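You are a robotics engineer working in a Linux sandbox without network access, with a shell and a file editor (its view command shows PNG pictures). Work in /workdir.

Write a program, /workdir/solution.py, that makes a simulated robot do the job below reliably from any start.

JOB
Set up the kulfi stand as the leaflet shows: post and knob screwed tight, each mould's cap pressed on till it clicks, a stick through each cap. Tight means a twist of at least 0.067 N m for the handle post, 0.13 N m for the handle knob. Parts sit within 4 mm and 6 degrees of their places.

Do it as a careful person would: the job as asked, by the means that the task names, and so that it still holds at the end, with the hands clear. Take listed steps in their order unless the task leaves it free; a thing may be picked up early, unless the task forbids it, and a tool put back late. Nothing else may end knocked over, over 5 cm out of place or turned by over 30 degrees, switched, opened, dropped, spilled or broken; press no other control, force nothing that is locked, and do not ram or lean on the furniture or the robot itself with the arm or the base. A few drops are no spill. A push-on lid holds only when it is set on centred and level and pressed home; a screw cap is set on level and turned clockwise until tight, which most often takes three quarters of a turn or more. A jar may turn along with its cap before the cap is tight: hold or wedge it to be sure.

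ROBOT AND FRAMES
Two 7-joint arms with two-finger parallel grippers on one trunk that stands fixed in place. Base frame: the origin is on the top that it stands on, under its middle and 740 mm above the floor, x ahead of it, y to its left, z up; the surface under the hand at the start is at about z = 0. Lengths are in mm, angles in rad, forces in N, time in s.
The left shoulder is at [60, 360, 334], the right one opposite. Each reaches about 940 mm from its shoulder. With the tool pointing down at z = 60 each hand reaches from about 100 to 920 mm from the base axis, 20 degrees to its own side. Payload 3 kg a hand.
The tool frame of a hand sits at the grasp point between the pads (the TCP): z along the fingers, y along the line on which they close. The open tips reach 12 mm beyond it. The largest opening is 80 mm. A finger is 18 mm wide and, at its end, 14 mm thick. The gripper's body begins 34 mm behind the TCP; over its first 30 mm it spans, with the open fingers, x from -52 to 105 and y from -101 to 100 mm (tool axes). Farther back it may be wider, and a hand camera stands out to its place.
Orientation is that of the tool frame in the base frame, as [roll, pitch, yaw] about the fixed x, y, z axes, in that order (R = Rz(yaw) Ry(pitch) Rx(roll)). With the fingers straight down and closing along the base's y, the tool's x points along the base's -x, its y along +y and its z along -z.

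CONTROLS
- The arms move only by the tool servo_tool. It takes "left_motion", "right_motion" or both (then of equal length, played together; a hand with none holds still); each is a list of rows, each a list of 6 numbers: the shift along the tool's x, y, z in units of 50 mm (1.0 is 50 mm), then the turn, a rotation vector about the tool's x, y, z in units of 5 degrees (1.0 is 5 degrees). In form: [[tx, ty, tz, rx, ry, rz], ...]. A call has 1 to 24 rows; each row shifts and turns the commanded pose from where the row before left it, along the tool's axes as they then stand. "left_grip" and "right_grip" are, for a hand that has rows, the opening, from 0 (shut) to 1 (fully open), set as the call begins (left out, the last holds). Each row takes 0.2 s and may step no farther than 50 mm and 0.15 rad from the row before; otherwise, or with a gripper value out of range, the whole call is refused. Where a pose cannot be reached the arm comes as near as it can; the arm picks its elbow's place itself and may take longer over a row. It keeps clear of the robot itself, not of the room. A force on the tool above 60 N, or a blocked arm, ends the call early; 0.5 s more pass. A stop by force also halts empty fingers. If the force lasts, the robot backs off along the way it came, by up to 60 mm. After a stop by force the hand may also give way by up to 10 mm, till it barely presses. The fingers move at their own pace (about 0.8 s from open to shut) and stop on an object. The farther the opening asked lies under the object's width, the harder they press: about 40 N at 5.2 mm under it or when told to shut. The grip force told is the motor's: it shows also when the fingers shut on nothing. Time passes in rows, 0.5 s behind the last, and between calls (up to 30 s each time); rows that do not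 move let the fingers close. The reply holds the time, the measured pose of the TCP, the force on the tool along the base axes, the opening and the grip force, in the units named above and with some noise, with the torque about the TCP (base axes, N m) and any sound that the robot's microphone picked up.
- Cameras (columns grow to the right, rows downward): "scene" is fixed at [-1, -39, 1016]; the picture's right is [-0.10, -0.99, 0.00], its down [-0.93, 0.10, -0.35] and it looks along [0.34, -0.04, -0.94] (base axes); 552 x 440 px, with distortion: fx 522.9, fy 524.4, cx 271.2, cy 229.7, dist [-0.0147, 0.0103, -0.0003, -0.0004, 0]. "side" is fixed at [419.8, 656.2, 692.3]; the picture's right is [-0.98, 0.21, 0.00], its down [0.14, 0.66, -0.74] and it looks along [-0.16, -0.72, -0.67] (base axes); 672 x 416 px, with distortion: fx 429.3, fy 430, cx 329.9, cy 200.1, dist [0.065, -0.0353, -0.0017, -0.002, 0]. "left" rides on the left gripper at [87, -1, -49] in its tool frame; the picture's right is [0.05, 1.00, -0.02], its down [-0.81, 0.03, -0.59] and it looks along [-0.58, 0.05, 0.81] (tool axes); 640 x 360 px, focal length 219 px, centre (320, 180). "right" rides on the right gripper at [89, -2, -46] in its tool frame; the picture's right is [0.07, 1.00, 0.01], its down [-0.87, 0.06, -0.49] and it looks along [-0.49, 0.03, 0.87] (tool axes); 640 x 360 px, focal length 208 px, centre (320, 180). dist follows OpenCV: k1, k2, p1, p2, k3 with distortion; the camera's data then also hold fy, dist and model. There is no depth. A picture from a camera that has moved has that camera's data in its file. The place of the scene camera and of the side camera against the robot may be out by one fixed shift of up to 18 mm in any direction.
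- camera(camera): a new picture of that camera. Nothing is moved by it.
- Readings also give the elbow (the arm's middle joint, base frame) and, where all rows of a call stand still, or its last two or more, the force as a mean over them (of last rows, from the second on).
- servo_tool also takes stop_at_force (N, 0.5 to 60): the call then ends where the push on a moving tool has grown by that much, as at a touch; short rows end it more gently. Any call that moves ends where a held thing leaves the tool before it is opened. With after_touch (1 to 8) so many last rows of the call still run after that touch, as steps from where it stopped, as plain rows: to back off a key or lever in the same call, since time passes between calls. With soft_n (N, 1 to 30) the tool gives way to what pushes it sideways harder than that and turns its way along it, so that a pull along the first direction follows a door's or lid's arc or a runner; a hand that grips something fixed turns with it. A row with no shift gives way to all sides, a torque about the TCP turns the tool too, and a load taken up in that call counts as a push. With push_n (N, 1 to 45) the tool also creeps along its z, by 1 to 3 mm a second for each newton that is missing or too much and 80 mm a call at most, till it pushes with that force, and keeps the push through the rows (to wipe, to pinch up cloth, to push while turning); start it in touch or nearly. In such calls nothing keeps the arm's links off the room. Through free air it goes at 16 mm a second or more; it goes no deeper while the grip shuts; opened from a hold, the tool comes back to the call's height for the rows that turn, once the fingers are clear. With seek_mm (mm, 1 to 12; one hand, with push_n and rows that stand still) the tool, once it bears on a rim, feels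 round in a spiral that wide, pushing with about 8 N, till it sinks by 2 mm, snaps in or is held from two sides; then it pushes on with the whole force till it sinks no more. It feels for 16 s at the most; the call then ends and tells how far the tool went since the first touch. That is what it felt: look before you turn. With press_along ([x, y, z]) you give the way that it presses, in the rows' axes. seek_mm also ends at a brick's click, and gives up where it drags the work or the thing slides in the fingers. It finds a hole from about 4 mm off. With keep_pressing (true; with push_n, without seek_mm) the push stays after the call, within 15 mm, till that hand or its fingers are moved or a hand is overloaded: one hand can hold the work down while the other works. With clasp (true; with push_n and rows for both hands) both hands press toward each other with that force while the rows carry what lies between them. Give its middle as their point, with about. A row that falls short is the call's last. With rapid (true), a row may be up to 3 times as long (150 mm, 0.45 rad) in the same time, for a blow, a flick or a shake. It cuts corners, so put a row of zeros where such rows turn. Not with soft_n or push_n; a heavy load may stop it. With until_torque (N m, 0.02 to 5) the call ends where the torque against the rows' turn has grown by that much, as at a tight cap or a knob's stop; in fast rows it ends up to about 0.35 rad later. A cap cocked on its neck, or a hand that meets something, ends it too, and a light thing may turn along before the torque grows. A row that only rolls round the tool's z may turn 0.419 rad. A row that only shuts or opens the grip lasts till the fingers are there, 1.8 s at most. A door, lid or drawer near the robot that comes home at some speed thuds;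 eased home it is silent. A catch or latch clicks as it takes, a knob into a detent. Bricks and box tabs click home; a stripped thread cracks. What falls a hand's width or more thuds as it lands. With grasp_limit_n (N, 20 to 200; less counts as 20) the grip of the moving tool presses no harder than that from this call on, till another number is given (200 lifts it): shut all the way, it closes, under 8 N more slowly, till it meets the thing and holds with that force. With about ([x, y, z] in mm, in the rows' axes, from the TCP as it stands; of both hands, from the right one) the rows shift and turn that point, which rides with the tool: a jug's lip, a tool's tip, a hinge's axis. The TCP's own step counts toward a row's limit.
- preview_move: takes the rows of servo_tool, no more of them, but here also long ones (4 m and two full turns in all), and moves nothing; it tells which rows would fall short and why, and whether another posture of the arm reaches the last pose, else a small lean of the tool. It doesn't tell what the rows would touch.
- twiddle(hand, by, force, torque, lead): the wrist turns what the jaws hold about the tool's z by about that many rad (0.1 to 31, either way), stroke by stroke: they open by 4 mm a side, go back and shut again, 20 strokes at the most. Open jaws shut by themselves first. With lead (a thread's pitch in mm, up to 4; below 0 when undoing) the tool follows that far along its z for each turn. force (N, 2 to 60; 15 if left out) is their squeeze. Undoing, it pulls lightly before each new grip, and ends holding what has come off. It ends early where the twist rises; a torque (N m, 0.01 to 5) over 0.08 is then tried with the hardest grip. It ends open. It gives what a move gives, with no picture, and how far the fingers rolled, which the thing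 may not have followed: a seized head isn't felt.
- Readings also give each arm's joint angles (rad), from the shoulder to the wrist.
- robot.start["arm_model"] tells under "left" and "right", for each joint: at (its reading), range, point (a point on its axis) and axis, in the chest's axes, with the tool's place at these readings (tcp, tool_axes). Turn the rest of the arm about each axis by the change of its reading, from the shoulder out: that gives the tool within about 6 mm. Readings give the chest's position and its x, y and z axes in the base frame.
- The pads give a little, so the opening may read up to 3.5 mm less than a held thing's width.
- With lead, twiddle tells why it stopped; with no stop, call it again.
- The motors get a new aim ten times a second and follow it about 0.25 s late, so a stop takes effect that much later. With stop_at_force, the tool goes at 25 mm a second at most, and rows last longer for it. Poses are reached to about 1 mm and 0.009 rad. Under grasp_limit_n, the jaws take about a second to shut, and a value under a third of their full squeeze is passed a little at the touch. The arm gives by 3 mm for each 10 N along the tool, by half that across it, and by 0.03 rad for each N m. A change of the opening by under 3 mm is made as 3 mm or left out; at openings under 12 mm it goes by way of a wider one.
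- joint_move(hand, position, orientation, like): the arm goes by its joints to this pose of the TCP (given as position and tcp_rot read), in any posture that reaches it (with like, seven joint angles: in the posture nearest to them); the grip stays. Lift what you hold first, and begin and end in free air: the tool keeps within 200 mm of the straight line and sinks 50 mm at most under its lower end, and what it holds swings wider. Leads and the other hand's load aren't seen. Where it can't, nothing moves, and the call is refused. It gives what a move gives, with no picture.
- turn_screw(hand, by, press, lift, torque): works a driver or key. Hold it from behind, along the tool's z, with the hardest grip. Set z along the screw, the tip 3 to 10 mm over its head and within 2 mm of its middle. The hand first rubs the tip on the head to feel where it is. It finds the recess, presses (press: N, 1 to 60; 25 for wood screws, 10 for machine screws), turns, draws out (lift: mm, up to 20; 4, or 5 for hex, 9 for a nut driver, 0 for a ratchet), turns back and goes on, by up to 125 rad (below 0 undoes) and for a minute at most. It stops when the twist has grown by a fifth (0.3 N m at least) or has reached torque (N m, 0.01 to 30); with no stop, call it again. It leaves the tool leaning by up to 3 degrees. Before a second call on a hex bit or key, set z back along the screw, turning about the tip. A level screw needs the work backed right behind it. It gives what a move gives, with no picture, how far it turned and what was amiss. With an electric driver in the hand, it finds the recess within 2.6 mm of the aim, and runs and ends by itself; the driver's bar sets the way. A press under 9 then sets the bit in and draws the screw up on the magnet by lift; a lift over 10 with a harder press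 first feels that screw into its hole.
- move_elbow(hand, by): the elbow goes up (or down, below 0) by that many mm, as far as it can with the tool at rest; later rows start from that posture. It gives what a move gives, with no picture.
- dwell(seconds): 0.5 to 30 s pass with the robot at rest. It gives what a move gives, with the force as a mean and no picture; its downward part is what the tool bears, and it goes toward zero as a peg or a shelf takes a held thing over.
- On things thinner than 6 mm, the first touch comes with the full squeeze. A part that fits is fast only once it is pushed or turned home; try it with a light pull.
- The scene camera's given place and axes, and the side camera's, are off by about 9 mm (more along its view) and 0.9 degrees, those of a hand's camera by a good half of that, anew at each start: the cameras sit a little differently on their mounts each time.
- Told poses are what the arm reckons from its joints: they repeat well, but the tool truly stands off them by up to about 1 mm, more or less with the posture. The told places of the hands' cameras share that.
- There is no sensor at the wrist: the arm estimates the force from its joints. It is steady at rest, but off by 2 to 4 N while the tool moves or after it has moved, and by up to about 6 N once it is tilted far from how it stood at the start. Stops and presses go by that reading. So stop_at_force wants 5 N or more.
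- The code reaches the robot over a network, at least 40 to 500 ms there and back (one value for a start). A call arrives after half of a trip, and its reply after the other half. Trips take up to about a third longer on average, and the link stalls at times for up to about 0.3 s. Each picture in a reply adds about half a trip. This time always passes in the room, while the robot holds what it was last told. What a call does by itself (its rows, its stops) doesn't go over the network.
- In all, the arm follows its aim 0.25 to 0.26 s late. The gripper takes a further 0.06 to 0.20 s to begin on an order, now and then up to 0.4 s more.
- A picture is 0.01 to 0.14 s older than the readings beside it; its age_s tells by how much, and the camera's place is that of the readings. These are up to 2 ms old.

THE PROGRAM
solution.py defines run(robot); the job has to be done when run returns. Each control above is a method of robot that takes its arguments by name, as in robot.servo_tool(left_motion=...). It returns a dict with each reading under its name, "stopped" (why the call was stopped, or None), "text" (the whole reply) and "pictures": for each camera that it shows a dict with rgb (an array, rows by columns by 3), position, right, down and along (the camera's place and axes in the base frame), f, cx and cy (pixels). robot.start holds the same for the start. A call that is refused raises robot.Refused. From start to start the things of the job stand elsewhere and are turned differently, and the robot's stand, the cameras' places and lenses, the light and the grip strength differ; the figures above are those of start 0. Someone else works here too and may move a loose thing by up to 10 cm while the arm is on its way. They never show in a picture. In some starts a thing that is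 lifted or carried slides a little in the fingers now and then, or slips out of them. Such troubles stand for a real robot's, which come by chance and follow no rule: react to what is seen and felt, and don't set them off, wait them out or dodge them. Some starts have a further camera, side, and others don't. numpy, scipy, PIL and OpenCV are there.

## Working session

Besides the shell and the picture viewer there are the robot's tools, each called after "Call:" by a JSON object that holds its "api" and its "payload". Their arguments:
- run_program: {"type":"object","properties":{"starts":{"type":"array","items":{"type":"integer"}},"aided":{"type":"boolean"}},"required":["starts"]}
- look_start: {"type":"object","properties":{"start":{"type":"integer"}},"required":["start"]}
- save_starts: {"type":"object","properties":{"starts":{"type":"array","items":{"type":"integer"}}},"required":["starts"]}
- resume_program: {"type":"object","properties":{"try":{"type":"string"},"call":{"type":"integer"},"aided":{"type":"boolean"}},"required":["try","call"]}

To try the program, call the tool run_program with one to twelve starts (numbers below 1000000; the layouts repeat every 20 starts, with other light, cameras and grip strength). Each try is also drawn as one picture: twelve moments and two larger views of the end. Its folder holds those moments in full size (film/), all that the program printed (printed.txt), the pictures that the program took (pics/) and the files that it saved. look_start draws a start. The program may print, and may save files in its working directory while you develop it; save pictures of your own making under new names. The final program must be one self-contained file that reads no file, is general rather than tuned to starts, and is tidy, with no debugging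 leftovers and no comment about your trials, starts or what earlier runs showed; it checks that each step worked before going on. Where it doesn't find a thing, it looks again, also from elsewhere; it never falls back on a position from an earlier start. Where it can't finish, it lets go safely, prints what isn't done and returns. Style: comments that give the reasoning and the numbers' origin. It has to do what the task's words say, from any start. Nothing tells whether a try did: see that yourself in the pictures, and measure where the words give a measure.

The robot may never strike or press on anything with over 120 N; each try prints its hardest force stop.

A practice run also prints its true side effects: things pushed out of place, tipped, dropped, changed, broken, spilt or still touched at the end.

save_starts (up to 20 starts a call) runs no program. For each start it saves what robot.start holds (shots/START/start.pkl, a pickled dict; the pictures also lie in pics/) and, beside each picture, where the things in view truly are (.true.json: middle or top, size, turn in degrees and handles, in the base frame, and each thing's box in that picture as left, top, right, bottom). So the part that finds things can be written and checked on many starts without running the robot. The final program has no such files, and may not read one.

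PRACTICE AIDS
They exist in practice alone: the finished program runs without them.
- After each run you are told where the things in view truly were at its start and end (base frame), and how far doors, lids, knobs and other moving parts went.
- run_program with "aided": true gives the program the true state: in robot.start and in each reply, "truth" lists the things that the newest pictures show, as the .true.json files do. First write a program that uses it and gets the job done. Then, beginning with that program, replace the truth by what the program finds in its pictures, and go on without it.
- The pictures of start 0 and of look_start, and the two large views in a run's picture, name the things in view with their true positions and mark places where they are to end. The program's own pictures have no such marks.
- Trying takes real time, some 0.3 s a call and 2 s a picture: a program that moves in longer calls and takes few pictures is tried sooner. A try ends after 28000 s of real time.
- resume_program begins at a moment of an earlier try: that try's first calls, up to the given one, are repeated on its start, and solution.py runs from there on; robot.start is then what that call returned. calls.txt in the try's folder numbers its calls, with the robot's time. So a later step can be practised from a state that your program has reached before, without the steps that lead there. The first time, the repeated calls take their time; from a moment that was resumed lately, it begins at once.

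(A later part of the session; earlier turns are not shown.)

Call:
{"api": "run_program", "payload": {"starts": [3100,3101,3103,3104,3106,3108,3109,3111,3113,3115,3117,3118]}}

```text
start 3100: the program ran to its end; ended at 1774 s after 1277 calls; force stops 0; side effects: none; picture: runs/053_start3100/film.png
truly, at the start (base frame, mm): kulfi stand middle [300.0, -29.0, 31.0], turned -86.0 degrees; kulfi mould middle [320.0, 325.0, 47.0], turned 138.0 degrees; kulfi stick middle [452.0, -174.0, 68.0], turned 102.0 degrees; kulfi mould middle [460.0, 16.0, 40.0], turned -74.0 degrees; kulfi stick middle [460.0, -211.0, 68.0], turned 102.0 degrees; kulfi mould middle [458.0, 138.0, 47.0], turned -24.0 degrees; kulfi stick middle [467.0, -247.0, 68.0], turned 102.0 degrees; kulfi mould middle [458.0, 328.0, 47.0], turned -30.0 degrees; kulfi stick middle [475.0, -284.0, 68.0], turned 102.0 degrees; kulfi mould middle [384.0, 246.0, 47.0], turned -11.0 degrees; kulfi stick middle [482.0, -320.0, 68.0], turned 102.0 degrees; kulfi mould middle [384.0, 182.0, 47.0], turned 55.0 degrees; kulfi stick middle [490.0, -357.0, 68.0], turned 102.0 degrees; handle post middle [253.0, 177.0, 48.0], turned -124.0 degrees; handle knob middle [99.0, 233.0, 12.0], turned 136.0 degrees; kulfi mould cap middle [168.0, -275.0, 8.0], turned 97.0 degrees
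truly, at the end (base frame, mm): kulfi stand middle [295.0, -30.0, 31.0], turned -94.0 degrees; kulfi mould middle [342.0, -62.0, 47.0], turned 41.0 degrees; kulfi stick middle [299.0, 28.0, 72.0], turned 135.0 degrees; kulfi mould middle [242.0, -54.0, 47.0], turned -142.0 degrees; kulfi stick middle [342.0, -62.0, 72.0], turned 83.0 degrees; kulfi mould middle [248.0, 3.0, 47.0], turned -131.0 degrees; kulfi stick middle [290.0, -88.0, 72.0], turned 24.0 degrees; kulfi mould middle [290.0, -88.0, 47.0], turned -81.0 degrees; kulfi stick middle [247.0, 4.0, 72.0], turned 169.0 degrees; kulfi mould middle [299.0, 28.0, 47.0], turned 72.0 degrees; kulfi stick middle [243.0, -54.0, 72.0], turned -90.0 degrees; kulfi mould middle [348.0, -5.0, 47.0], turned 61.0 degrees; kulfi stick middle [348.0, -4.0, 72.0], turned 157.0 degrees; handle post middle [295.0, -30.0, 93.0], turned 4.0 degrees; handle knob middle [295.0, -30.0, 134.0], turned 119.0 degrees; kulfi mould cap middle [342.0, -62.0, 87.0], turned 83.0 degrees

start 3101: the program ran to its end; ended at 1794 s after 1276 calls; force stops 0; side effects: none; picture: runs/053_start3101/film.png
truly, at the start (base frame, mm): kulfi stand middle [318.0, -63.0, 26.0], turned -90.0 degrees; kulfi mould middle [359.0, 256.0, 45.0], turned 59.0 degrees; kulfi stick middle [465.0, -222.0, 69.0], turned 90.0 degrees; kulfi mould middle [352.0, 164.0, 45.0], turned 120.0 degrees; kulfi stick middle [465.0, -265.0, 69.0], turned 90.0 degrees; kulfi mould middle [343.0, 105.0, 45.0], turned -156.0 degrees; kulfi stick middle [465.0, -307.0, 69.0], turned 90.0 degrees; kulfi mould middle [501.0, 67.0, 45.0], turned 107.0 degrees; kulfi stick middle [465.0, -350.0, 69.0], turned 90.0 degrees; kulfi mould middle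 [446.0, 244.0, 45.0], turned -3.0 degrees; kulfi stick middle [442.0, -399.0, 69.0], turned -12.0 degrees; kulfi mould middle [484.0, -73.0, 36.0], turned -171.0 degrees; kulfi stick middle [444.0, -424.0, 69.0], turned -27.0 degrees; handle post middle [246.0, 183.0, 45.0], turned -136.0 degrees; handle knob middle [122.0, 139.0, 4.0], turned 153.0 degrees; kulfi mould cap middle [280.0, -216.0, 9.0], turned 61.0 degrees
truly, at the end (base frame, mm): kulfi stand middle [317.0, -66.0, 26.0], turned 110.0 degrees; kulfi mould middle [361.0, -15.0, 45.0], turned 74.0 degrees; kulfi stick middle [294.0, -1.0, 73.0], turned 133.0 degrees; kulfi mould middle [253.0, -54.0, 45.0], turned 61.0 degrees; kulfi stick middle [340.0, -127.0, 73.0], turned 30.0 degrees; kulfi mould middle [383.0, -77.0, 45.0], turned -163.0 degrees; kulfi stick middle [253.0, -53.0, 73.0], turned 157.0 degrees; kulfi mould middle [276.0, -116.0, 45.0], turned 62.0 degrees; kulfi stick middle [360.0, -15.0, 73.0], turned 142.0 degrees; kulfi mould middle [340.0, -127.0, 45.0], turned -132.0 degrees; kulfi stick middle [275.0, -116.0, 73.0], turned 165.0 degrees; kulfi mould middle [294.0, -2.0, 45.0], turned -97.0 degrees; kulfi stick middle [384.0, -77.0, 73.0], turned 22.0 degrees; handle post middle [317.0, -66.0, 97.0], turned 7.0 degrees; handle knob middle [317.0, -66.0, 144.0], turned 144.0 degrees; kulfi mould cap middle [253.0, -54.0, 90.0], turned -134.0 degrees

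start 3103: the program ran to its end; ended at 1872 s after 1290 calls; force stops 0; side effects: none; picture: runs/053_start3103/film.png
truly, at the start (base frame, mm): kulfi stand middle [285.0, -160.0, 30.0], turned -96.0 degrees; kulfi mould middle [337.0, 195.0, 48.0], turned 80.0 degrees; kulfi stick middle [445.0, -333.0, 72.0], turned 84.0 degrees; kulfi mould middle [386.0, 109.0, 48.0], turned -118.0 degrees; kulfi stick middle [440.0, -376.0, 72.0], turned 84.0 degrees; kulfi mould middle [366.0, -22.0, 48.0], turned -111.0 degrees; kulfi stick middle [436.0, -418.0, 72.0], turned 84.0 degrees; kulfi mould middle [407.0, 182.0, 48.0], turned 136.0 degrees; kulfi stick middle [432.0, -460.0, 72.0], turned 84.0 degrees; kulfi mould middle [470.0, 65.0, 48.0], turned 132.0 degrees; kulfi stick middle [428.0, -503.0, 72.0], turned 84.0 degrees; kulfi mould middle [451.0, -133.0, 39.0], turned -150.0 degrees; kulfi stick middle [423.0, -545.0, 72.0], turned 84.0 degrees; handle post middle [247.0, 43.0, 49.0], turned 14.0 degrees; handle knob middle [287.0, 156.0, 16.0], turned 76.0 degrees; kulfi mould cap middle [234.0, -362.0, 12.0], turned -10.0 degrees
truly, at the end (base frame, mm): kulfi stand middle [283.0, -160.0, 30.0], turned -119.0 degrees; kulfi mould middle [316.0, -217.0, 48.0], turned 34.0 degrees; kulfi stick middle [314.0, -101.0, 76.0], turned 121.0 degrees; kulfi mould middle [250.0, -218.0, 48.0], turned -127.0 degrees; kulfi stick middle [316.0, -216.0, 76.0], turned 45.0 degrees; kulfi mould middle [348.0, -158.0, 48.0], turned -122.0 degrees; kulfi stick middle [251.0, -218.0, 76.0], turned 104.0 degrees; kulfi mould middle [249.0, -103.0, 48.0], turned -82.0 degrees; kulfi stick middle [250.0, -102.0, 76.0], turned -165.0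 degrees; kulfi mould middle [314.0, -102.0, 48.0], turned 170.0 degrees; kulfi stick middle [348.0, -158.0, 76.0], turned 173.0 degrees; kulfi mould middle [217.0, -162.0, 48.0], turned -77.0 degrees; kulfi stick middle [217.0, -161.0, 76.0], turned -147.0 degrees; handle post middle [283.0, -160.0, 100.0], turned -137.0 degrees; handle knob middle [283.0, -160.0, 147.0], turned -37.0 degrees; kulfi mould cap middle [217.0, -162.0, 93.0], turned 124.0 degrees

start 3104: the program ran to its end; ended at 1795 s after 1294 calls; force stops 0; side effects: none; picture: runs/053_start3104/film.png
truly, at the start (base frame, mm): kulfi stand middle [285.0, 110.0, 32.0], turned -88.0 degrees; kulfi mould middle [318.0, 508.0, 50.0], turned 167.0 degrees; kulfi stick middle [453.0, -45.0, 74.0], turned 90.0 degrees; kulfi mould middle [371.0, 325.0, 50.0], turned 135.0 degrees; kulfi stick middle [453.0, -86.0, 74.0], turned 90.0 degrees; kulfi mould middle [437.0, 241.0, 50.0], turned 26.0 degrees; kulfi stick middle [453.0, -128.0, 74.0], turned 90.0 degrees; kulfi mould middle [317.0, 418.0, 50.0], turned -23.0 degrees; kulfi stick middle [454.0, -170.0, 74.0], turned 90.0 degrees; kulfi mould middle [408.0, 381.0, 50.0], turned -150.0 degrees; kulfi stick middle [454.0, -212.0, 74.0], turned 90.0 degrees; kulfi mould middle [424.0, 144.0, 42.0], turned 25.0 degrees; kulfi stick middle [454.0, -254.0, 74.0], turned 90.0 degrees; handle post middle [206.0, 325.0, 51.0], turned 89.0 degrees; handle knob middle [167.0, 301.0, 19.0], turned -124.0 degrees; kulfi mould cap middle [58.0, -98.0, 7.0], turned 118.0 degrees
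truly, at the end (base frame, mm): kulfi stand middle [283.0, 111.0, 32.0], turned -92.0 degrees; kulfi mould middle [228.0, 145.0, 50.0], turned 2.0 degrees; kulfi stick middle [226.0, 80.0, 78.0], turned 39.0 degrees; kulfi mould middle [286.0, 175.0, 50.0], turned 150.0 degrees; kulfi stick middle [340.0, 141.0, 78.0], turned 105.0 degrees; kulfi mould middle [340.0, 141.0, 50.0], turned 11.0 degrees; kulfi stick middle [281.0, 45.0, 78.0], turned 45.0 degrees; kulfi mould middle [280.0, 45.0, 50.0], turned -91.0 degrees; kulfi stick middle [228.0, 145.0, 78.0], turned 135.0 degrees; kulfi mould middle [226.0, 79.0, 50.0], turned 113.0 degrees; kulfi stick middle [285.0, 175.0, 78.0], turned 143.0 degrees; kulfi mould middle [338.0, 77.0, 50.0], turned -49.0 degrees; kulfi stick middle [339.0, 76.0, 78.0], turned 67.0 degrees; handle post middle [283.0, 111.0, 101.0], turned -175.0 degrees; handle knob middle [283.0, 111.0, 148.0], turned 132.0 degrees; kulfi mould cap middle [286.0, 175.0, 95.0], turned 172.0 degrees
Setback: the right hand can't get at a cap that way

start 3106: the program ran to its end; ended at 1636 s after 1262 calls; force stops 0; side effects: none; picture: runs/053_start3106/film.png
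truly, at the start (base frame, mm): kulfi stand middle [285.0, 164.0, 22.0], turned -81.0 degrees; kulfi mould middle [244.0, 452.0, 38.0], turned 150.0 degrees; kulfi stick middle [434.0, 3.0, 59.0], turned 100.0 degrees; kulfi mould middle [409.0, 333.0, 38.0], turned -82.0 degrees; kulfi stick middle [441.0, -34.0, 59.0], turned 100.0 degrees; kulfi mould middle [407.0, 224.0, 30.0], turned 106.0 degrees; kulfi stick middle [447.0, -71.0, 59.0], turned 100.0 degrees; kulfi mould middle [341.0, 521.0, 38.0], turned -139.0 degrees; kulfi stick middle [454.0, -108.0, 59.0], turned 100.0 degrees; kulfi mould middle [319.0, 412.0, 38.0], turned -114.0 degrees; kulfi stick middle [460.0, -145.0, 59.0], turned 100.0 degrees; kulfi mould middle [351.0, 322.0, 38.0], turned 152.0 degrees; kulfi stick middle [467.0, -182.0, 59.0], turned 100.0 degrees; handle post middle [188.0, 349.0, 38.0], turned 112.0 degrees; handle knob middle [92.0, 466.0, 2.0], turned -72.0 degrees; kulfi mould cap middle [123.0, -88.0, -1.0], turned -139.0 degrees
truly, at the end (base frame, mm): kulfi stand middle [288.0, 165.0, 22.0], turned -127.0 degrees; kulfi mould middle [322.0, 212.0, 38.0], turned 127.0 degrees; kulfi stick middle [323.0, 211.0, 63.0], turned 121.0 degrees; kulfi mould middle [345.0, 158.0, 38.0], turned -111.0 degrees; kulfi stick middle [345.0, 157.0, 63.0], turned 93.0 degrees; kulfi mould middle [230.0, 171.0, 38.0], turned 16.0 degrees; kulfi stick middle [231.0, 171.0, 63.0], turned 123.0 degrees; kulfi mould middle [265.0, 218.0, 38.0], turned -127.0 degrees; kulfi stick middle [310.0, 112.0, 63.0], turned 41.0 degrees; kulfi mould middle [253.0, 119.0, 38.0], turned 155.0 degrees; kulfi stick middle [253.0, 119.0, 63.0], turned -177.0 degrees; kulfi mould middle [310.0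, 112.0, 38.0], turned 167.0 degrees; kulfi stick middle [266.0, 219.0, 63.0], turned 142.0 degrees; handle post middle [288.0, 165.0, 83.0], turned -125.0 degrees; handle knob middle [288.0, 165.0, 125.0], turned 168.0 degrees; kulfi mould cap middle [310.0, 112.0, 78.0], turned -162.0 degrees

start 3108: the program ran to its end; ended at 2700 s after 1730 calls; force stops 0; side effects: none; picture: runs/053_start3108/film.png
truly, at the start (base frame, mm): kulfi stand middle [247.0, -119.0, 27.0], turned -76.0 degrees; kulfi mould middle [186.0, 243.0, 45.0], turned -134.0 degrees; kulfi stick middle [425.0, -242.0, 67.0], turned 104.0 degrees; kulfi mould middle [255.0, 85.0, 45.0], turned -103.0 degrees; kulfi stick middle [435.0, -281.0, 67.0], turned 104.0 degrees; kulfi mould middle [369.0, -40.0, 36.0], turned -22.0 degrees; kulfi stick middle [445.0, -321.0, 67.0], turned 104.0 degrees; kulfi mould middle [322.0, 291.0, 45.0], turned 112.0 degrees; kulfi stick middle [455.0, -360.0, 67.0], turned 104.0 degrees; kulfi mould middle [273.0, 31.0, 45.0], turned 20.0 degrees; kulfi stick middle [465.0, -400.0, 67.0], turned 104.0 degrees; kulfi mould middle [394.0, -113.0, 36.0], turned -71.0 degrees; kulfi stick middle [475.0, -439.0, 67.0], turned 104.0 degrees; handle post middle [129.0, 87.0, 45.0], turned -99.0 degrees; handle knob middle [34.0, 106.0, 6.0], turned -27.0 degrees; kulfi mould cap middle [223.0, -370.0, 10.0], turned 139.0 degrees
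truly, at the end (base frame, mm): kulfi stand middle [245.0, -120.0, 27.0], turned -80.0 degrees; kulfi mould middle [294.0, -80.0, 45.0], turned -104.0 degrees; kulfi stick middle [425.0, -242.0, 67.0], turned 104.0 degrees; kulfi mould middle [300.0, -16.0, 10.0], turned -141.0 degrees; kulfi stick middle [435.0, -281.0, 67.0], turned 104.0 degrees; kulfi mould middle [257.0, -181.0, 45.0], turned -75.0 degrees; kulfi stick middle [445.0, -321.0, 67.0], turned 104.0 degrees; kulfi mould middle [235.0, -58.0, 45.0], turned 154.0 degrees; kulfi stick middle [455.0, -360.0, 67.0], turned 104.0 degrees; kulfi mould middle [305.0, -142.0, 45.0], turned -126.0 degrees; kulfi stick middle [465.0, -400.0, 67.0], turned 104.0 degrees; kulfi mould middle [185.0, -99.0, 45.0], turned 20.0 degrees; kulfi stick middle [475.0, -439.0, 67.0], turned 104.0 degrees; handle post middle [245.0, -120.0, 94.0], turned 40.0 degrees; handle knob middle [245.0, -120.0, 140.0], turned 45.0 degrees; kulfi mould cap middle [223.0, -370.0, 10.0], turned 139.0 degrees
Setback: the left hand can't get at a knob that way
Setback: stopped in row 13 (left hand): the held thing left the tool; the commanded pose is now the measured one
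Setback: the grip missed a mould
Setback: a mould is no longer where it was
Setback: a mould is not in its place
Setback: a mould did not go in
Setback: a mould did not go in
Setback: a mould has to be taken anew
Setback: a mould has to be taken anew
Setback: a mould has to be taken anew
Setback: a mould has to be taken anew
Setback: stopped in row 4 (left hand): the held thing left the tool; the commanded pose is now the measured one
Setback: no mould was found that a hand can get at
Setback: no mould was found that a hand can get at
Setback: no mould was found that a hand can get at
Setback: no mould was found that a hand can get at
Setback: no mould was found that a hand can get at
Setback: no mould was found that a hand can get at
Setback: no mould was found that a hand can get at
Setback: no mould was found that a hand can get at
Setback: no mould was found that a hand can get at
Setback: no mould was found that a hand can get at
Setback: no mould was found that a hand can get at
Setback: no mould was found that a hand can get at
Not done: mould 6, cap 1, cap 2, cap 3, cap 4, cap 5, cap 6, stick 1, stick 2, stick 3, stick 4, stick 5, stick 6

start 3109: the program ran to its end; ended at 2052 s after 1552 calls; force stops 0; side effects: none; picture: runs/053_start3109/film.png
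truly, at the start (base frame, mm): kulfi stand middle [266.0, 68.0, 31.0], turned -98.0 degrees; kulfi mould middle [330.0, 419.0, 47.0], turned 74.0 degrees; kulfi stick middle [401.0, -98.0, 69.0], turned 88.0 degrees; kulfi mould middle [325.0, 331.0, 47.0], turned 59.0 degrees; kulfi stick middle [400.0, -137.0, 69.0], turned 88.0 degrees; kulfi mould middle [321.0, 243.0, 47.0], turned -104.0 degrees; kulfi stick middle [398.0, -176.0, 69.0], turned 88.0 degrees; kulfi mould middle [413.0, 200.0, 47.0], turned -75.0 degrees; kulfi stick middle [397.0, -215.0, 69.0], turned 88.0 degrees; kulfi mould middle [395.0, 425.0, 47.0], turned 47.0 degrees; kulfi stick middle [396.0, -255.0, 69.0], turned 88.0 degrees; kulfi mould middle [413.0, 49.0, 39.0], turned -80.0 degrees; kulfi stick middle [395.0, -294.0, 69.0], turned 88.0 degrees; handle post middle [234.0, 313.0, 48.0], turned -104.0 degrees; handle knob middle [285.0, 292.0, 18.0], turned 116.0 degrees; kulfi mould cap middle [80.0, -96.0, 6.0], turned 16.0 degrees
truly, at the end (base frame, mm): kulfi stand middle [266.0, 67.0, 31.0], turned -116.0 degrees; kulfi mould middle [293.0, 120.0, 47.0], turned 64.0 degrees; kulfi stick middle [239.0, 13.0, 73.0], turned 68.0 degrees; kulfi mould middle [233.0, 118.0, 47.0], turned 117.0 degrees; kulfi stick middle [233.0, 118.0, 73.0], turned 106.0 degrees; kulfi mould middle [328.0, 71.0, 47.0], turned -151.0 degrees; kulfi stick middle [328.0, 71.0, 73.0], turned 98.0 degrees; kulfi mould middle [239.0, 13.0, 47.0], turned -98.0 degrees; kulfi stick middle [300.0, 17.0, 73.0], turned 38.0 degrees; kulfi mould middle [205.0, 64.0, 47.0], turned -82.0 degrees; kulfi stick middle [293.0, 120.0, 73.0], turned 143.0 degrees; kulfi mould middle [301.0, 17.0, 47.0],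 turned -133.0 degrees; kulfi stick middle [205.0, 63.0, 73.0], turned -127.0 degrees; handle post middle [266.0, 67.0, 95.0], turned -52.0 degrees; handle knob middle [266.0, 67.0, 139.0], turned 7.0 degrees; kulfi mould cap middle [233.0, 118.0, 89.0], turned 85.0 degrees
Setback: the stand is not to be seen
Setback: stopped in row 4 (left hand): the held thing left the tool; the commanded pose is now the measured one
Setback: the right arm has no safe way there
Setback: a cap is no longer where it was
Setback: a cap is no longer where it was

start 3111: the program ran to its end; ended at 2249 s after 1481 calls; force stops 0; side effects: none; picture: runs/053_start3111/film.png
truly, at the start (base frame, mm): kulfi stand middle [297.0, 95.0, 29.0], turned -96.0 degrees; kulfi mould middle [364.0, 396.0, 46.0], turned -114.0 degrees; kulfi stick middle [445.0, -99.0, 68.0], turned 84.0 degrees; kulfi mould middle [332.0, 350.0, 46.0], turned 45.0 degrees; kulfi stick middle [440.0, -139.0, 68.0], turned 84.0 degrees; kulfi mould middle [420.0, 290.0, 46.0], turned 101.0 degrees; kulfi stick middle [436.0, -178.0, 68.0], turned 84.0 degrees; kulfi mould middle [427.0, 474.0, 46.0], turned -68.0 degrees; kulfi stick middle [432.0, -218.0, 68.0], turned 84.0 degrees; kulfi mould middle [445.0, 158.0, 38.0], turned -122.0 degrees; kulfi stick middle [428.0, -258.0, 68.0], turned 84.0 degrees; kulfi mould middle [452.0, 48.0, 38.0], turned 119.0 degrees; kulfi stick middle [424.0, -297.0, 68.0], turned 84.0 degrees; handle post middle [240.0, 310.0, 46.0], turned 119.0 degrees; handle knob middle [246.0, 348.0, 16.0], turned -125.0 degrees; kulfi mould cap middle [252.0, -94.0, 12.0], turned -134.0 degrees
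truly, at the end (base frame, mm): kulfi stand middle [296.0, 94.0, 29.0], turned -106.0 degrees; kulfi mould middle [253.0, 138.0, 46.0], turned 88.0 degrees; kulfi stick middle [313.0, 153.0, 72.0], turned 155.0 degrees; kulfi mould middle [313.0, 152.0, 46.0], turned 45.0 degrees; kulfi stick middle [279.0, 34.0, 72.0], turned 28.0 degrees; kulfi mould middle [236.0, 79.0, 46.0], turned -5.0 degrees; kulfi stick middle [355.0, 109.0, 72.0], turned 104.0 degrees; kulfi mould middle [355.0, 109.0, 46.0], turned -122.0 degrees; kulfi stick middle [253.0, 138.0, 72.0], turned 120.0 degrees; kulfi mould middle [279.0, 35.0, 46.0], turned -146.0 degrees; kulfi stick middle [338.0, 49.0, 72.0], turned 52.0 degrees; kulfi mould middle [338.0, 49.0, 46.0], turned 37.0 degrees; kulfi stick middle [236.0, 79.0, 72.0], turned 180.0 degrees; handle post middle [296.0, 94.0, 94.0], turned -10.0 degrees; handle knob middle [296.0, 94.0, 139.0], turned -134.0 degrees; kulfi mould cap middle [279.0, 35.0, 88.0], turned 145.0 degrees
Setback: the left hand can't get at a knob that way
Setback: the right hand can't get at a knob that way
Setback: the right hand can't get at a cap that way

start 3113: the program ran to its end; ended at 2075 s after 1582 calls; force stops 0; side effects: none; picture: runs/053_start3113/film.png
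truly, at the start (base frame, mm): kulfi stand middle [286.0, 90.0, 34.0], turned -93.0 degrees; kulfi mould middle [331.0, 449.0, 52.0], turned 14.0 degrees; kulfi stick middle [425.0, -76.0, 77.0], turned 87.0 degrees; kulfi mould middle [434.0, 288.0, 52.0], turned 178.0 degrees; kulfi stick middle [422.0, -119.0, 77.0], turned 87.0 degrees; kulfi mould middle [437.0, 73.0, 44.0], turned -166.0 degrees; kulfi stick middle [420.0, -162.0, 77.0], turned 87.0 degrees; kulfi mould middle [415.0, 401.0, 52.0], turned 154.0 degrees; kulfi stick middle [418.0, -205.0, 77.0], turned 87.0 degrees; kulfi mould middle [362.0, 328.0, 52.0], turned -55.0 degrees; kulfi stick middle [415.0, -247.0, 77.0], turned 87.0 degrees; kulfi mould middle [449.0, 177.0, 44.0], turned 172.0 degrees; kulfi stick middle [413.0, -290.0, 77.0], turned 87.0 degrees; handle post middle [226.0, 310.0, 53.0], turned 98.0 degrees; handle knob middle [199.0, 414.0, 20.0], turned 92.0 degrees; kulfi mould cap middle [185.0, -65.0, 17.0], turned 0.0 degrees
truly, at the end (base frame, mm): kulfi stand middle [286.0, 89.0, 34.0], turned -135.0 degrees; kulfi mould middle [222.0, 105.0, 52.0], turned -136.0 degrees; kulfi stick middle [335.0, 136.0, 81.0], turned 120.0 degrees; kulfi mould middle [240.0, 42.0, 52.0], turned 111.0 degrees; kulfi stick middle [241.0, 42.0, 81.0], turned 63.0 degrees; kulfi mould middle [304.0, 24.0, 52.0], turned -129.0 degrees; kulfi stick middle [269.0, 152.0, 81.0], turned 113.0 degrees; kulfi mould middle [269.0, 152.0, 52.0], turned 177.0 degrees; kulfi stick middle [350.0, 73.0, 81.0], turned 90.0 degrees; kulfi mould middle [335.0, 136.0, 52.0], turned -74.0 degrees; kulfi stick middle [221.0, 106.0, 81.0], turned 157.0 degrees; kulfi mould middle [349.0, 72.0, 52.0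], turned 150.0 degrees; kulfi stick middle [304.0, 24.0, 81.0], turned 30.0 degrees; handle post middle [286.0, 89.0, 105.0], turned -23.0 degrees; handle knob middle [286.0, 89.0, 152.0], turned -81.0 degrees; kulfi mould cap middle [269.0, 152.0, 98.0], turned -17.0 degrees
Setback: the left hand can't get at a knob that way
Setback: the right hand can't get at a knob that way
Setback: a cap is no longer where it was
Setback: a cap is no longer where it was

start 3115: the program ran to its end; ended at 1752 s after 1300 calls; force stops 0; side effects: none; picture: runs/053_start3115/film.png
truly, at the start (base frame, mm): kulfi stand middle [275.0, -72.0, 23.0], turned -59.0 degrees; kulfi mould middle [168.0, 262.0, 40.0], turned -54.0 degrees; kulfi stick middle [479.0, -145.0, 62.0], turned 121.0 degrees; kulfi mould middle [170.0, 168.0, 40.0], turned 41.0 degrees; kulfi stick middle [499.0, -179.0, 62.0], turned 121.0 degrees; kulfi mould middle [250.0, 91.0, 40.0], turned -147.0 degrees; kulfi stick middle [519.0, -212.0, 62.0], turned 121.0 degrees; kulfi mould middle [382.0, 60.0, 32.0], turned -3.0 degrees; kulfi stick middle [539.0, -246.0, 62.0], turned 121.0 degrees; kulfi mould middle [257.0, 223.0, 40.0], turned 45.0 degrees; kulfi stick middle [565.0, -290.0, 62.0], turned -149.0 degrees; kulfi mould middle [304.0, 149.0, 40.0], turned 158.0 degrees; kulfi stick middle [579.0, -313.0, 62.0], turned 121.0 degrees; handle post middle [119.0, 84.0, 40.0], turned -138.0 degrees; handle knob middle [-26.0, 73.0, 3.0], turned 36.0 degrees; kulfi mould cap middle [227.0, -364.0, -1.0], turned 145.0 degrees
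truly, at the end (base frame, mm): kulfi stand middle [274.0, -72.0, 23.0], turned -164.0 degrees; kulfi mould middle [287.0, -14.0, 40.0], turned 17.0 degrees; kulfi stick middle [331.0, -55.0, 66.0], turned 135.0 degrees; kulfi mould middle [331.0, -55.0, 40.0], turned 64.0 degrees; kulfi stick middle [317.0, -115.0, 66.0], turned 154.0 degrees; kulfi mould middle [317.0, -114.0, 40.0], turned -65.0 degrees; kulfi stick middle [231.0, -31.0, 66.0], turned -138.0 degrees; kulfi mould middle [216.0, -89.0, 40.0], turned 94.0 degrees; kulfi stick middle [287.0, -15.0, 66.0], turned 165.0 degrees; kulfi mould middle [231.0, -32.0, 40.0], turned -68.0 degrees; kulfi stick middle [215.0, -89.0, 66.0], turned 35.0 degrees; kulfi mould middle [259.0, -131.0, 40.0], turned 128.0 degrees; kulfi stick middle [259.0, -131.0, 66.0], turned 87.0 degrees; handle post middle [274.0, -72.0, 87.0], turned -70.0 degrees; handle knob middle [274.0, -72.0, 131.0], turned -141.0 degrees; kulfi mould cap middle [216.0, -89.0, 81.0], turned -22.0 degrees
Setback: the left arm can't roll its forearm there

start 3117: the program ran to its end; ended at 1792 s after 1171 calls; force stops 0; side effects: none; picture: runs/053_start3117/film.png
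truly, at the start (base frame, mm): kulfi stand middle [293.0, -3.0, 28.0], turned -87.0 degrees; kulfi mould middle [346.0, 339.0, 46.0], turned -114.0 degrees; kulfi stick middle [446.0, -155.0, 69.0], turned 93.0 degrees; kulfi mould middle [301.0, 258.0, 46.0], turned -11.0 degrees; kulfi stick middle [449.0, -197.0, 69.0], turned 93.0 degrees; kulfi mould middle [304.0, 164.0, 46.0], turned 102.0 degrees; kulfi stick middle [451.0, -239.0, 69.0], turned 93.0 degrees; kulfi mould middle [414.0, 311.0, 46.0], turned -138.0 degrees; kulfi stick middle [453.0, -280.0, 69.0], turned 93.0 degrees; kulfi mould middle [441.0, 29.0, 37.0], turned 64.0 degrees; kulfi stick middle [455.0, -322.0, 69.0], turned 93.0 degrees; kulfi mould middle [406.0, 219.0, 46.0], turned -116.0 degrees; kulfi stick middle [457.0, -364.0, 69.0], turned 93.0 degrees; handle post middle [207.0, 230.0, 46.0], turned 49.0 degrees; handle knob middle [163.0, 235.0, 14.0], turned 40.0 degrees; kulfi mould cap middle [206.0, -190.0, 10.0], turned 22.0 degrees
truly, at the end (base frame, mm): kulfi stand middle [291.0, -5.0, 28.0], turned -122.0 degrees; kulfi mould middle [324.0, 50.0, 46.0], turned -106.0 degrees; kulfi stick middle [355.0, -7.0, 73.0], turned 118.0 degrees; kulfi mould middle [355.0, -8.0, 46.0], turned -40.0 degrees; kulfi stick middle [321.0, -63.0, 73.0], turned 37.0 degrees; kulfi mould middle [257.0, -60.0, 46.0], turned 72.0 degrees; kulfi stick middle [226.0, -4.0, 73.0], turned 165.0 degrees; kulfi mould middle [260.0, 51.0, 46.0], turned -84.0 degrees; kulfi stick middle [260.0, 52.0, 73.0], turned 143.0 degrees; kulfi mould middle [226.0, -5.0, 46.0], turned -18.0 degrees; kulfi stick middle [257.0, -60.0, 73.0], turned -15.0 degrees; kulfi mould middle [321.0, -62.0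, 46.0], turned 131.0 degrees; kulfi stick middle [324.0, 51.0, 73.0], turned 155.0 degrees; handle post middle [291.0, -5.0, 97.0], turned 100.0 degrees; handle knob middle [291.0, -5.0, 143.0], turned 13.0 degrees; kulfi mould cap middle [324.0, 50.0, 90.0], turned -43.0 degrees

start 3118: the program ran to its end; ended at 1892 s after 1272 calls; force stops 0; side effects: none; picture: runs/053_start3118/film.png
truly, at the start (base frame, mm): kulfi stand middle [290.0, 86.0, 31.0], turned -97.0 degrees; kulfi mould middle [418.0, 350.0, 47.0], turned -100.0 degrees; kulfi stick middle [407.0, -80.0, 69.0], turned 98.0 degrees; kulfi mould middle [352.0, 345.0, 47.0], turned 4.0 degrees; kulfi stick middle [412.0, -118.0, 69.0], turned 98.0 degrees; kulfi mould middle [328.0, 236.0, 47.0], turned 159.0 degrees; kulfi stick middle [418.0, -156.0, 69.0], turned 98.0 degrees; kulfi mould middle [430.0, 407.0, 47.0], turned -74.0 degrees; kulfi stick middle [423.0, -193.0, 69.0], turned 98.0 degrees; kulfi mould middle [429.0, 92.0, 40.0], turned -111.0 degrees; kulfi stick middle [429.0, -231.0, 69.0], turned 98.0 degrees; kulfi mould middle [399.0, 271.0, 47.0], turned -60.0 degrees; kulfi stick middle [434.0, -269.0, 69.0], turned 98.0 degrees; handle post middle [242.0, 280.0, 48.0], turned -135.0 degrees; handle knob middle [277.0, 408.0, 19.0], turned -6.0 degrees; kulfi mould cap middle [209.0, -155.0, 15.0], turned -105.0 degrees
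truly, at the end (base frame, mm): kulfi stand middle [292.0, 85.0, 31.0], turned -126.0 degrees; kulfi mould middle [234.0, 90.0, 47.0], turned 79.0 degrees; kulfi stick middle [269.0, 137.0, 73.0], turned 129.0 degrees; kulfi mould middle [328.0, 132.0, 47.0], turned 14.0 degrees; kulfi stick middle [350.0, 78.0, 73.0], turned 105.0 degrees; kulfi mould middle [258.0, 37.0, 47.0], turned 106.0 degrees; kulfi stick middle [234.0, 90.0, 73.0], turned 135.0 degrees; kulfi mould middle [268.0, 137.0, 47.0], turned -37.0 degrees; kulfi stick middle [316.0, 31.0, 73.0], turned 60.0 degrees; kulfi mould middle [350.0, 78.0, 47.0], turned -120.0 degrees; kulfi stick middle [258.0, 37.0, 73.0], turned -165.0 degrees; kulfi mould middle [316.0, 31.0, 47.0], turned -39.0 degrees; kulfi stick middle [327.0, 133.0, 73.0], turned 135.0 degrees; handle post middle [292.0, 85.0, 94.0], turned -127.0 degrees; handle knob middle [292.0, 85.0, 136.0], turned -166.0 degrees; kulfi mould cap middle [328.0, 132.0, 88.0], turned -77.0 degrees
Setback: a knob is no longer where it was
```

View /workdir/runs/053_start3108/film.png

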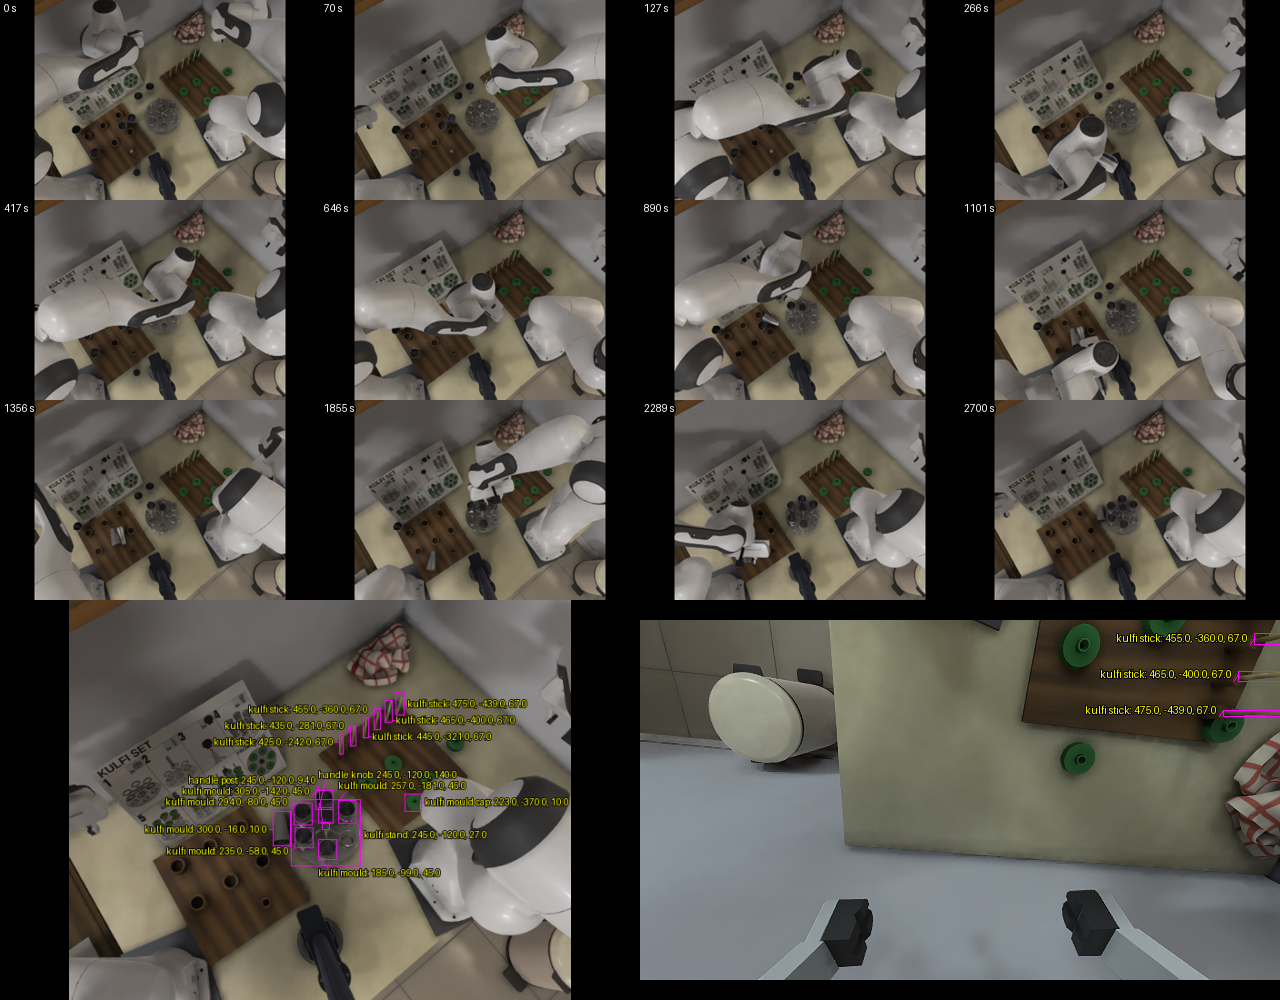

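```bash
cd /workdir; cp solution.py dev/final_053.py; mkdir -p dev/old8; cp dev/p?_*.py dev/old8/; ls runs/053_start3108; grep -n "left the tool" runs/053_start3108/calls.txt | cut -c1-200; sed -n 700,704p runs/053_start3108/calls.txt | cut -c1-300; cat dev/replay.py | head -50
```

```text
calls.txt
film
film.png
pics
printed.txt
solution.py
700 1139.5 s joint_move
701 1139.7 s preview_move
702 1142.5 s servo_tool
703 1142.7 s camera
704 1143.0 s preview_move
"""Feeds a recorded run's replies back to a program, or lists its pictures."""
import pickle, glob, numpy as np, cv2, types, importlib.util
def folder(run): return sorted(glob.glob(f'/workdir/runs/*{run}'))[-1]
def load(run):
    D = folder(run); rec = pickle.load(open(D + '/rec.pkl', 'rb'))
    files = sorted((f for f in glob.glob(D + '/pics/*.png') if not f.split('/')[-1].startswith('000_')), key=lambda f: int(f.split('/')[-1].split('_')[0]))
    it = iter(files)
    for name, k, d in rec[1:]:
        if name == 'camera': d['file'] = next(it, None)
    return rec
def fill(d):
    if 'file' in d: return dict(d, pictures={c: dict(p, rgb=cv2.imread(d['file'])[..., ::-1].copy()) for c, p in d['pictures'].items()})
    return d
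class Stop(BaseException): pass
class Replay:
    class Refused(Exception): pass
    def __init__(s, run, until=1e9): s.rec = load(run); s.start = s.rec[0][2]; s.i = 0; s.n = 0; s.until = until
    def __getattr__(s, name):
        def call(**k):
            if s.n >= s.until: raise Stop()
            s.i += 1; nm, kk, d = s.rec[s.i]; assert nm == name, (s.i, nm, name)
            if isinstance(d, str): raise s.Refused(d)
            s.n += 1
            return fill(d)
        return call
def module(run):
    src = open(folder(run) + '/solution.py').read().split("\n_HOOKS = ")[0]; M = types.ModuleType('old'); exec(compile(src, 'old', 'exec'), M.__dict__); return M
def state(run, until):
    M = module(run); j = M.Job(Replay(run, until))
    try: j.assemble()
    except Stop: pass
    return M, j
def views(M, run, a, b, mounts):
    """Views of calls a..b, made by module M."""
    rec = load(run); r = types.SimpleNamespace(start=rec[0][2]); arms = {h: M.Arm(r, h, M.Room()) for h in ('left', 'right')}; out = []; n = 0
    for name, k, d in rec[1:]:
        if isinstance(d, str): continue
        n += 1
        for h, arm in arms.items():
            if h + '_joint angles' in d: arm.read(d)
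        if name == 'camera' and a <= n <= b and k['camera'] in arms:
            arm = arms[k['camera']]; arm.mount = mounts[arm.name]; r.camera = lambda camera, d=d: fill(d)
            v = arm.view(); v.n = n; v.truth = d.get('truth'); v.pose = arm.pose; v.arm = arm.name; out.append(v)
    return out
```

```bash
cd /workdir && cmp solution.py dev/final_053.py && echo identical && python -m py_compile solution.py && echo compiles && wc -l solution.py && echo "--- file access / debug / trial mentions:" && grep -nE "open\(|pickle|imwrite|imread|np\.load|np\.save|truth|\.json|TODO|DEBUG|debug|trial|earlier run|start [0-9]" solution.py; echo "--- imports:"; grep -nE "^(import|from) " solution.py; echo "--- prints:"; grep -nE "print\(" solution.py; echo "--- head:"; sed -n 1,50p solution.py; echo "--- tail:"; tail -n 70 solution.py
```

```text
identical
compiles
2012 solution.py
--- file access / debug / trial mentions:
--- imports:
12:from collections import namedtuple
13:from itertools import product
15:import cv2
16:import numpy as np
17:from scipy.optimize import least_squares
18:from scipy.spatial import KDTree
19:from scipy.spatial.distance import cdist
20:from scipy.spatial.transform import Rotation
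--- prints:
1723:            print("A cap was pressed with over 42 N, but no click was heard.")
1907:                print(f"Setback: {trouble}")
2010:        print("Not done:", ", ".join(job.undone))
--- head:
"""Sets up the kulfi stand: post, knob, six moulds, six caps, six sticks.

Lengths are in mm, angles in rad. A hand's pose is [x, y, z, yaw, lean]: the jaws always close
along a level line, and the wrist leans by `lean` toward the heading `yaw`, away from its camera.
Every part is round and upright, so it may be set down with any yaw, but with the lean it was
taken with.

Parts are found by their outlines in the hands' pictures, set in by touch, and looked at again.
The robot's figures come from its description. Sizes of the kit and the room were measured in
pictures, relative to the stand, whose place, height and scale the program finds for itself.
"""
from collections import namedtuple
from itertools import product

import cv2
import numpy as np
from scipy.optimize import least_squares
from scipy.spatial import KDTree
from scipy.spatial.distance import cdist
from scipy.spatial.transform import Rotation

UP = np.array([0.0, 0.0, 1.0])
CHANCE = np.random.default_rng(0)
TOUCH = 7  # N; the force reading wanders by up to 4 N on the move
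# Of the balls that cover an arm: all but the gripper's; the wrist's; those from the forearm's end to the gripper.
LINKS, WRIST, HAND = slice(-4), slice(-5, -3), slice(-7, -1)
# The camera mast at the robot's middle, as [x, y, radius, top]: its foot, its plate, its pole's low end.
MAST = [[0, 0, 51, 60], *([x, 0, 33, 115] for x in range(-90, 51, 20)), [-8, 0, 24, 150], [-22, 0, 24, 220]]


class Trouble(Exception):
    """A step did not go as planned; it may be tried again."""


class NoWay(Trouble):
    """A move was ruled out, or the arm fell short of it."""


def unit(angle):
    """Level unit vector(s) with this heading."""
    angle = np.asarray(angle, float)
    return np.stack([np.cos(angle), np.sin(angle), np.zeros_like(angle)], -1)


def heading(vector):
    return np.arctan2(vector[..., 1], vector[..., 0])


def span(vector):
    """Length of a vector's level part."""
--- tail:

def needs_righting(part, upright):
    """Only moulds and sticks go in so easily that a grip from the side will do."""
    return part.fallen and not (part.kind in (MOULD, STICK) and UTMOST[0] < upright < UTMOST[1])


def hover_height(part, pose):
    """How far over the grasping pose the fingertips are 10 clear of the part, and of any sockets
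    that it may have fallen between."""
    return np.max(part.columns(), 0)[3] - pose[2] + 22 + part.fallen * max(36 - part.width, 0)


def holds(arm, width):
    """The pads give by up to 3.5, and a mould is narrower below its rim."""
    return 0.85 * width - 3.5 < arm.opening < width + 3


def still_there(views, part):
    return likeness(views, part, grid(part.position, 2, 1)).max() > 0.7 * part.look.least


def upright_lean(held):
    """The lean at which the hand holds this load upright."""
    axis = held.holder.axes.T @ held.axes[:, 2]
    return np.arctan2(axis[0], -axis[2])


def spaced(options, apart=20, most=24):
    """The first options (..., pose) that aren't nearly the same as one before them; where that
    leaves few, some from between them as well."""
    kept = []
    for least, option in product((1, 0.3), options):
        if all(np.abs((option[-1] - other[-1]) / [apart, apart, apart, 0.2, 0.05]).max() > least for other in kept):
            kept.append(option)
            if len(kept) == most:
                break
    return kept


def colours_at(views, points):
    """Mean colours of points on the ground; masked where no picture shows them."""
    return np.ma.masked_invalid([view.colour(view.pixels(points)) for view in views]).mean(0)


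def is_bare(views, feet):
    """Whether all within 45 of each place is of one colour, as far as the wood's grain allows."""
    colours = colours_at(views, feet[:, None] + grid(0, 45, 7.5))
    return (colours.min(1) / colours.max(1)).min(1).filled(0) * (colours.count((1, 2)) == colours[0].size) > 0.65


def darkness_beside(views, part, poses):
    """How much darker than the rest of its surroundings it is where the fingers would come down.
    What is in their way down there is dark: the edge of a board or base plate, an empty socket."""
    def ground(yaws):
        patch = np.array([[x, y * (part.width / 2 + out)] for x in (-12, 0, 12) for y in (-1, 1) for out in (7, 15, 22)])
        middle = np.array([*poses[0, :2], part.rims()[:, 2].min()])
        colours = colours_at(views, middle + patch[:, :1] * unit(yaws)[:, None] + patch[:, 1:] * unit(yaws + np.pi / 2)[:, None])
        return colours.filled(colours.mean())
    pale = np.percentile(ground(np.arange(12) * np.pi / 12), 75, axis=(0, 1))
    return np.clip(2.5 * (0.85 - (ground(poses[:, 3]) / pale).min(-1)), 0, 1).mean(1)


def run(robot):
    job = Job(robot)
    if job.assemble():
        job.persist(job.review, attempts=2)
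    if job.undone:
        print("Not done:", ", ".join(job.undone))
        job.persist(job.recover, attempts=2)
    job.persist(job.withdraw, attempts=3)
```

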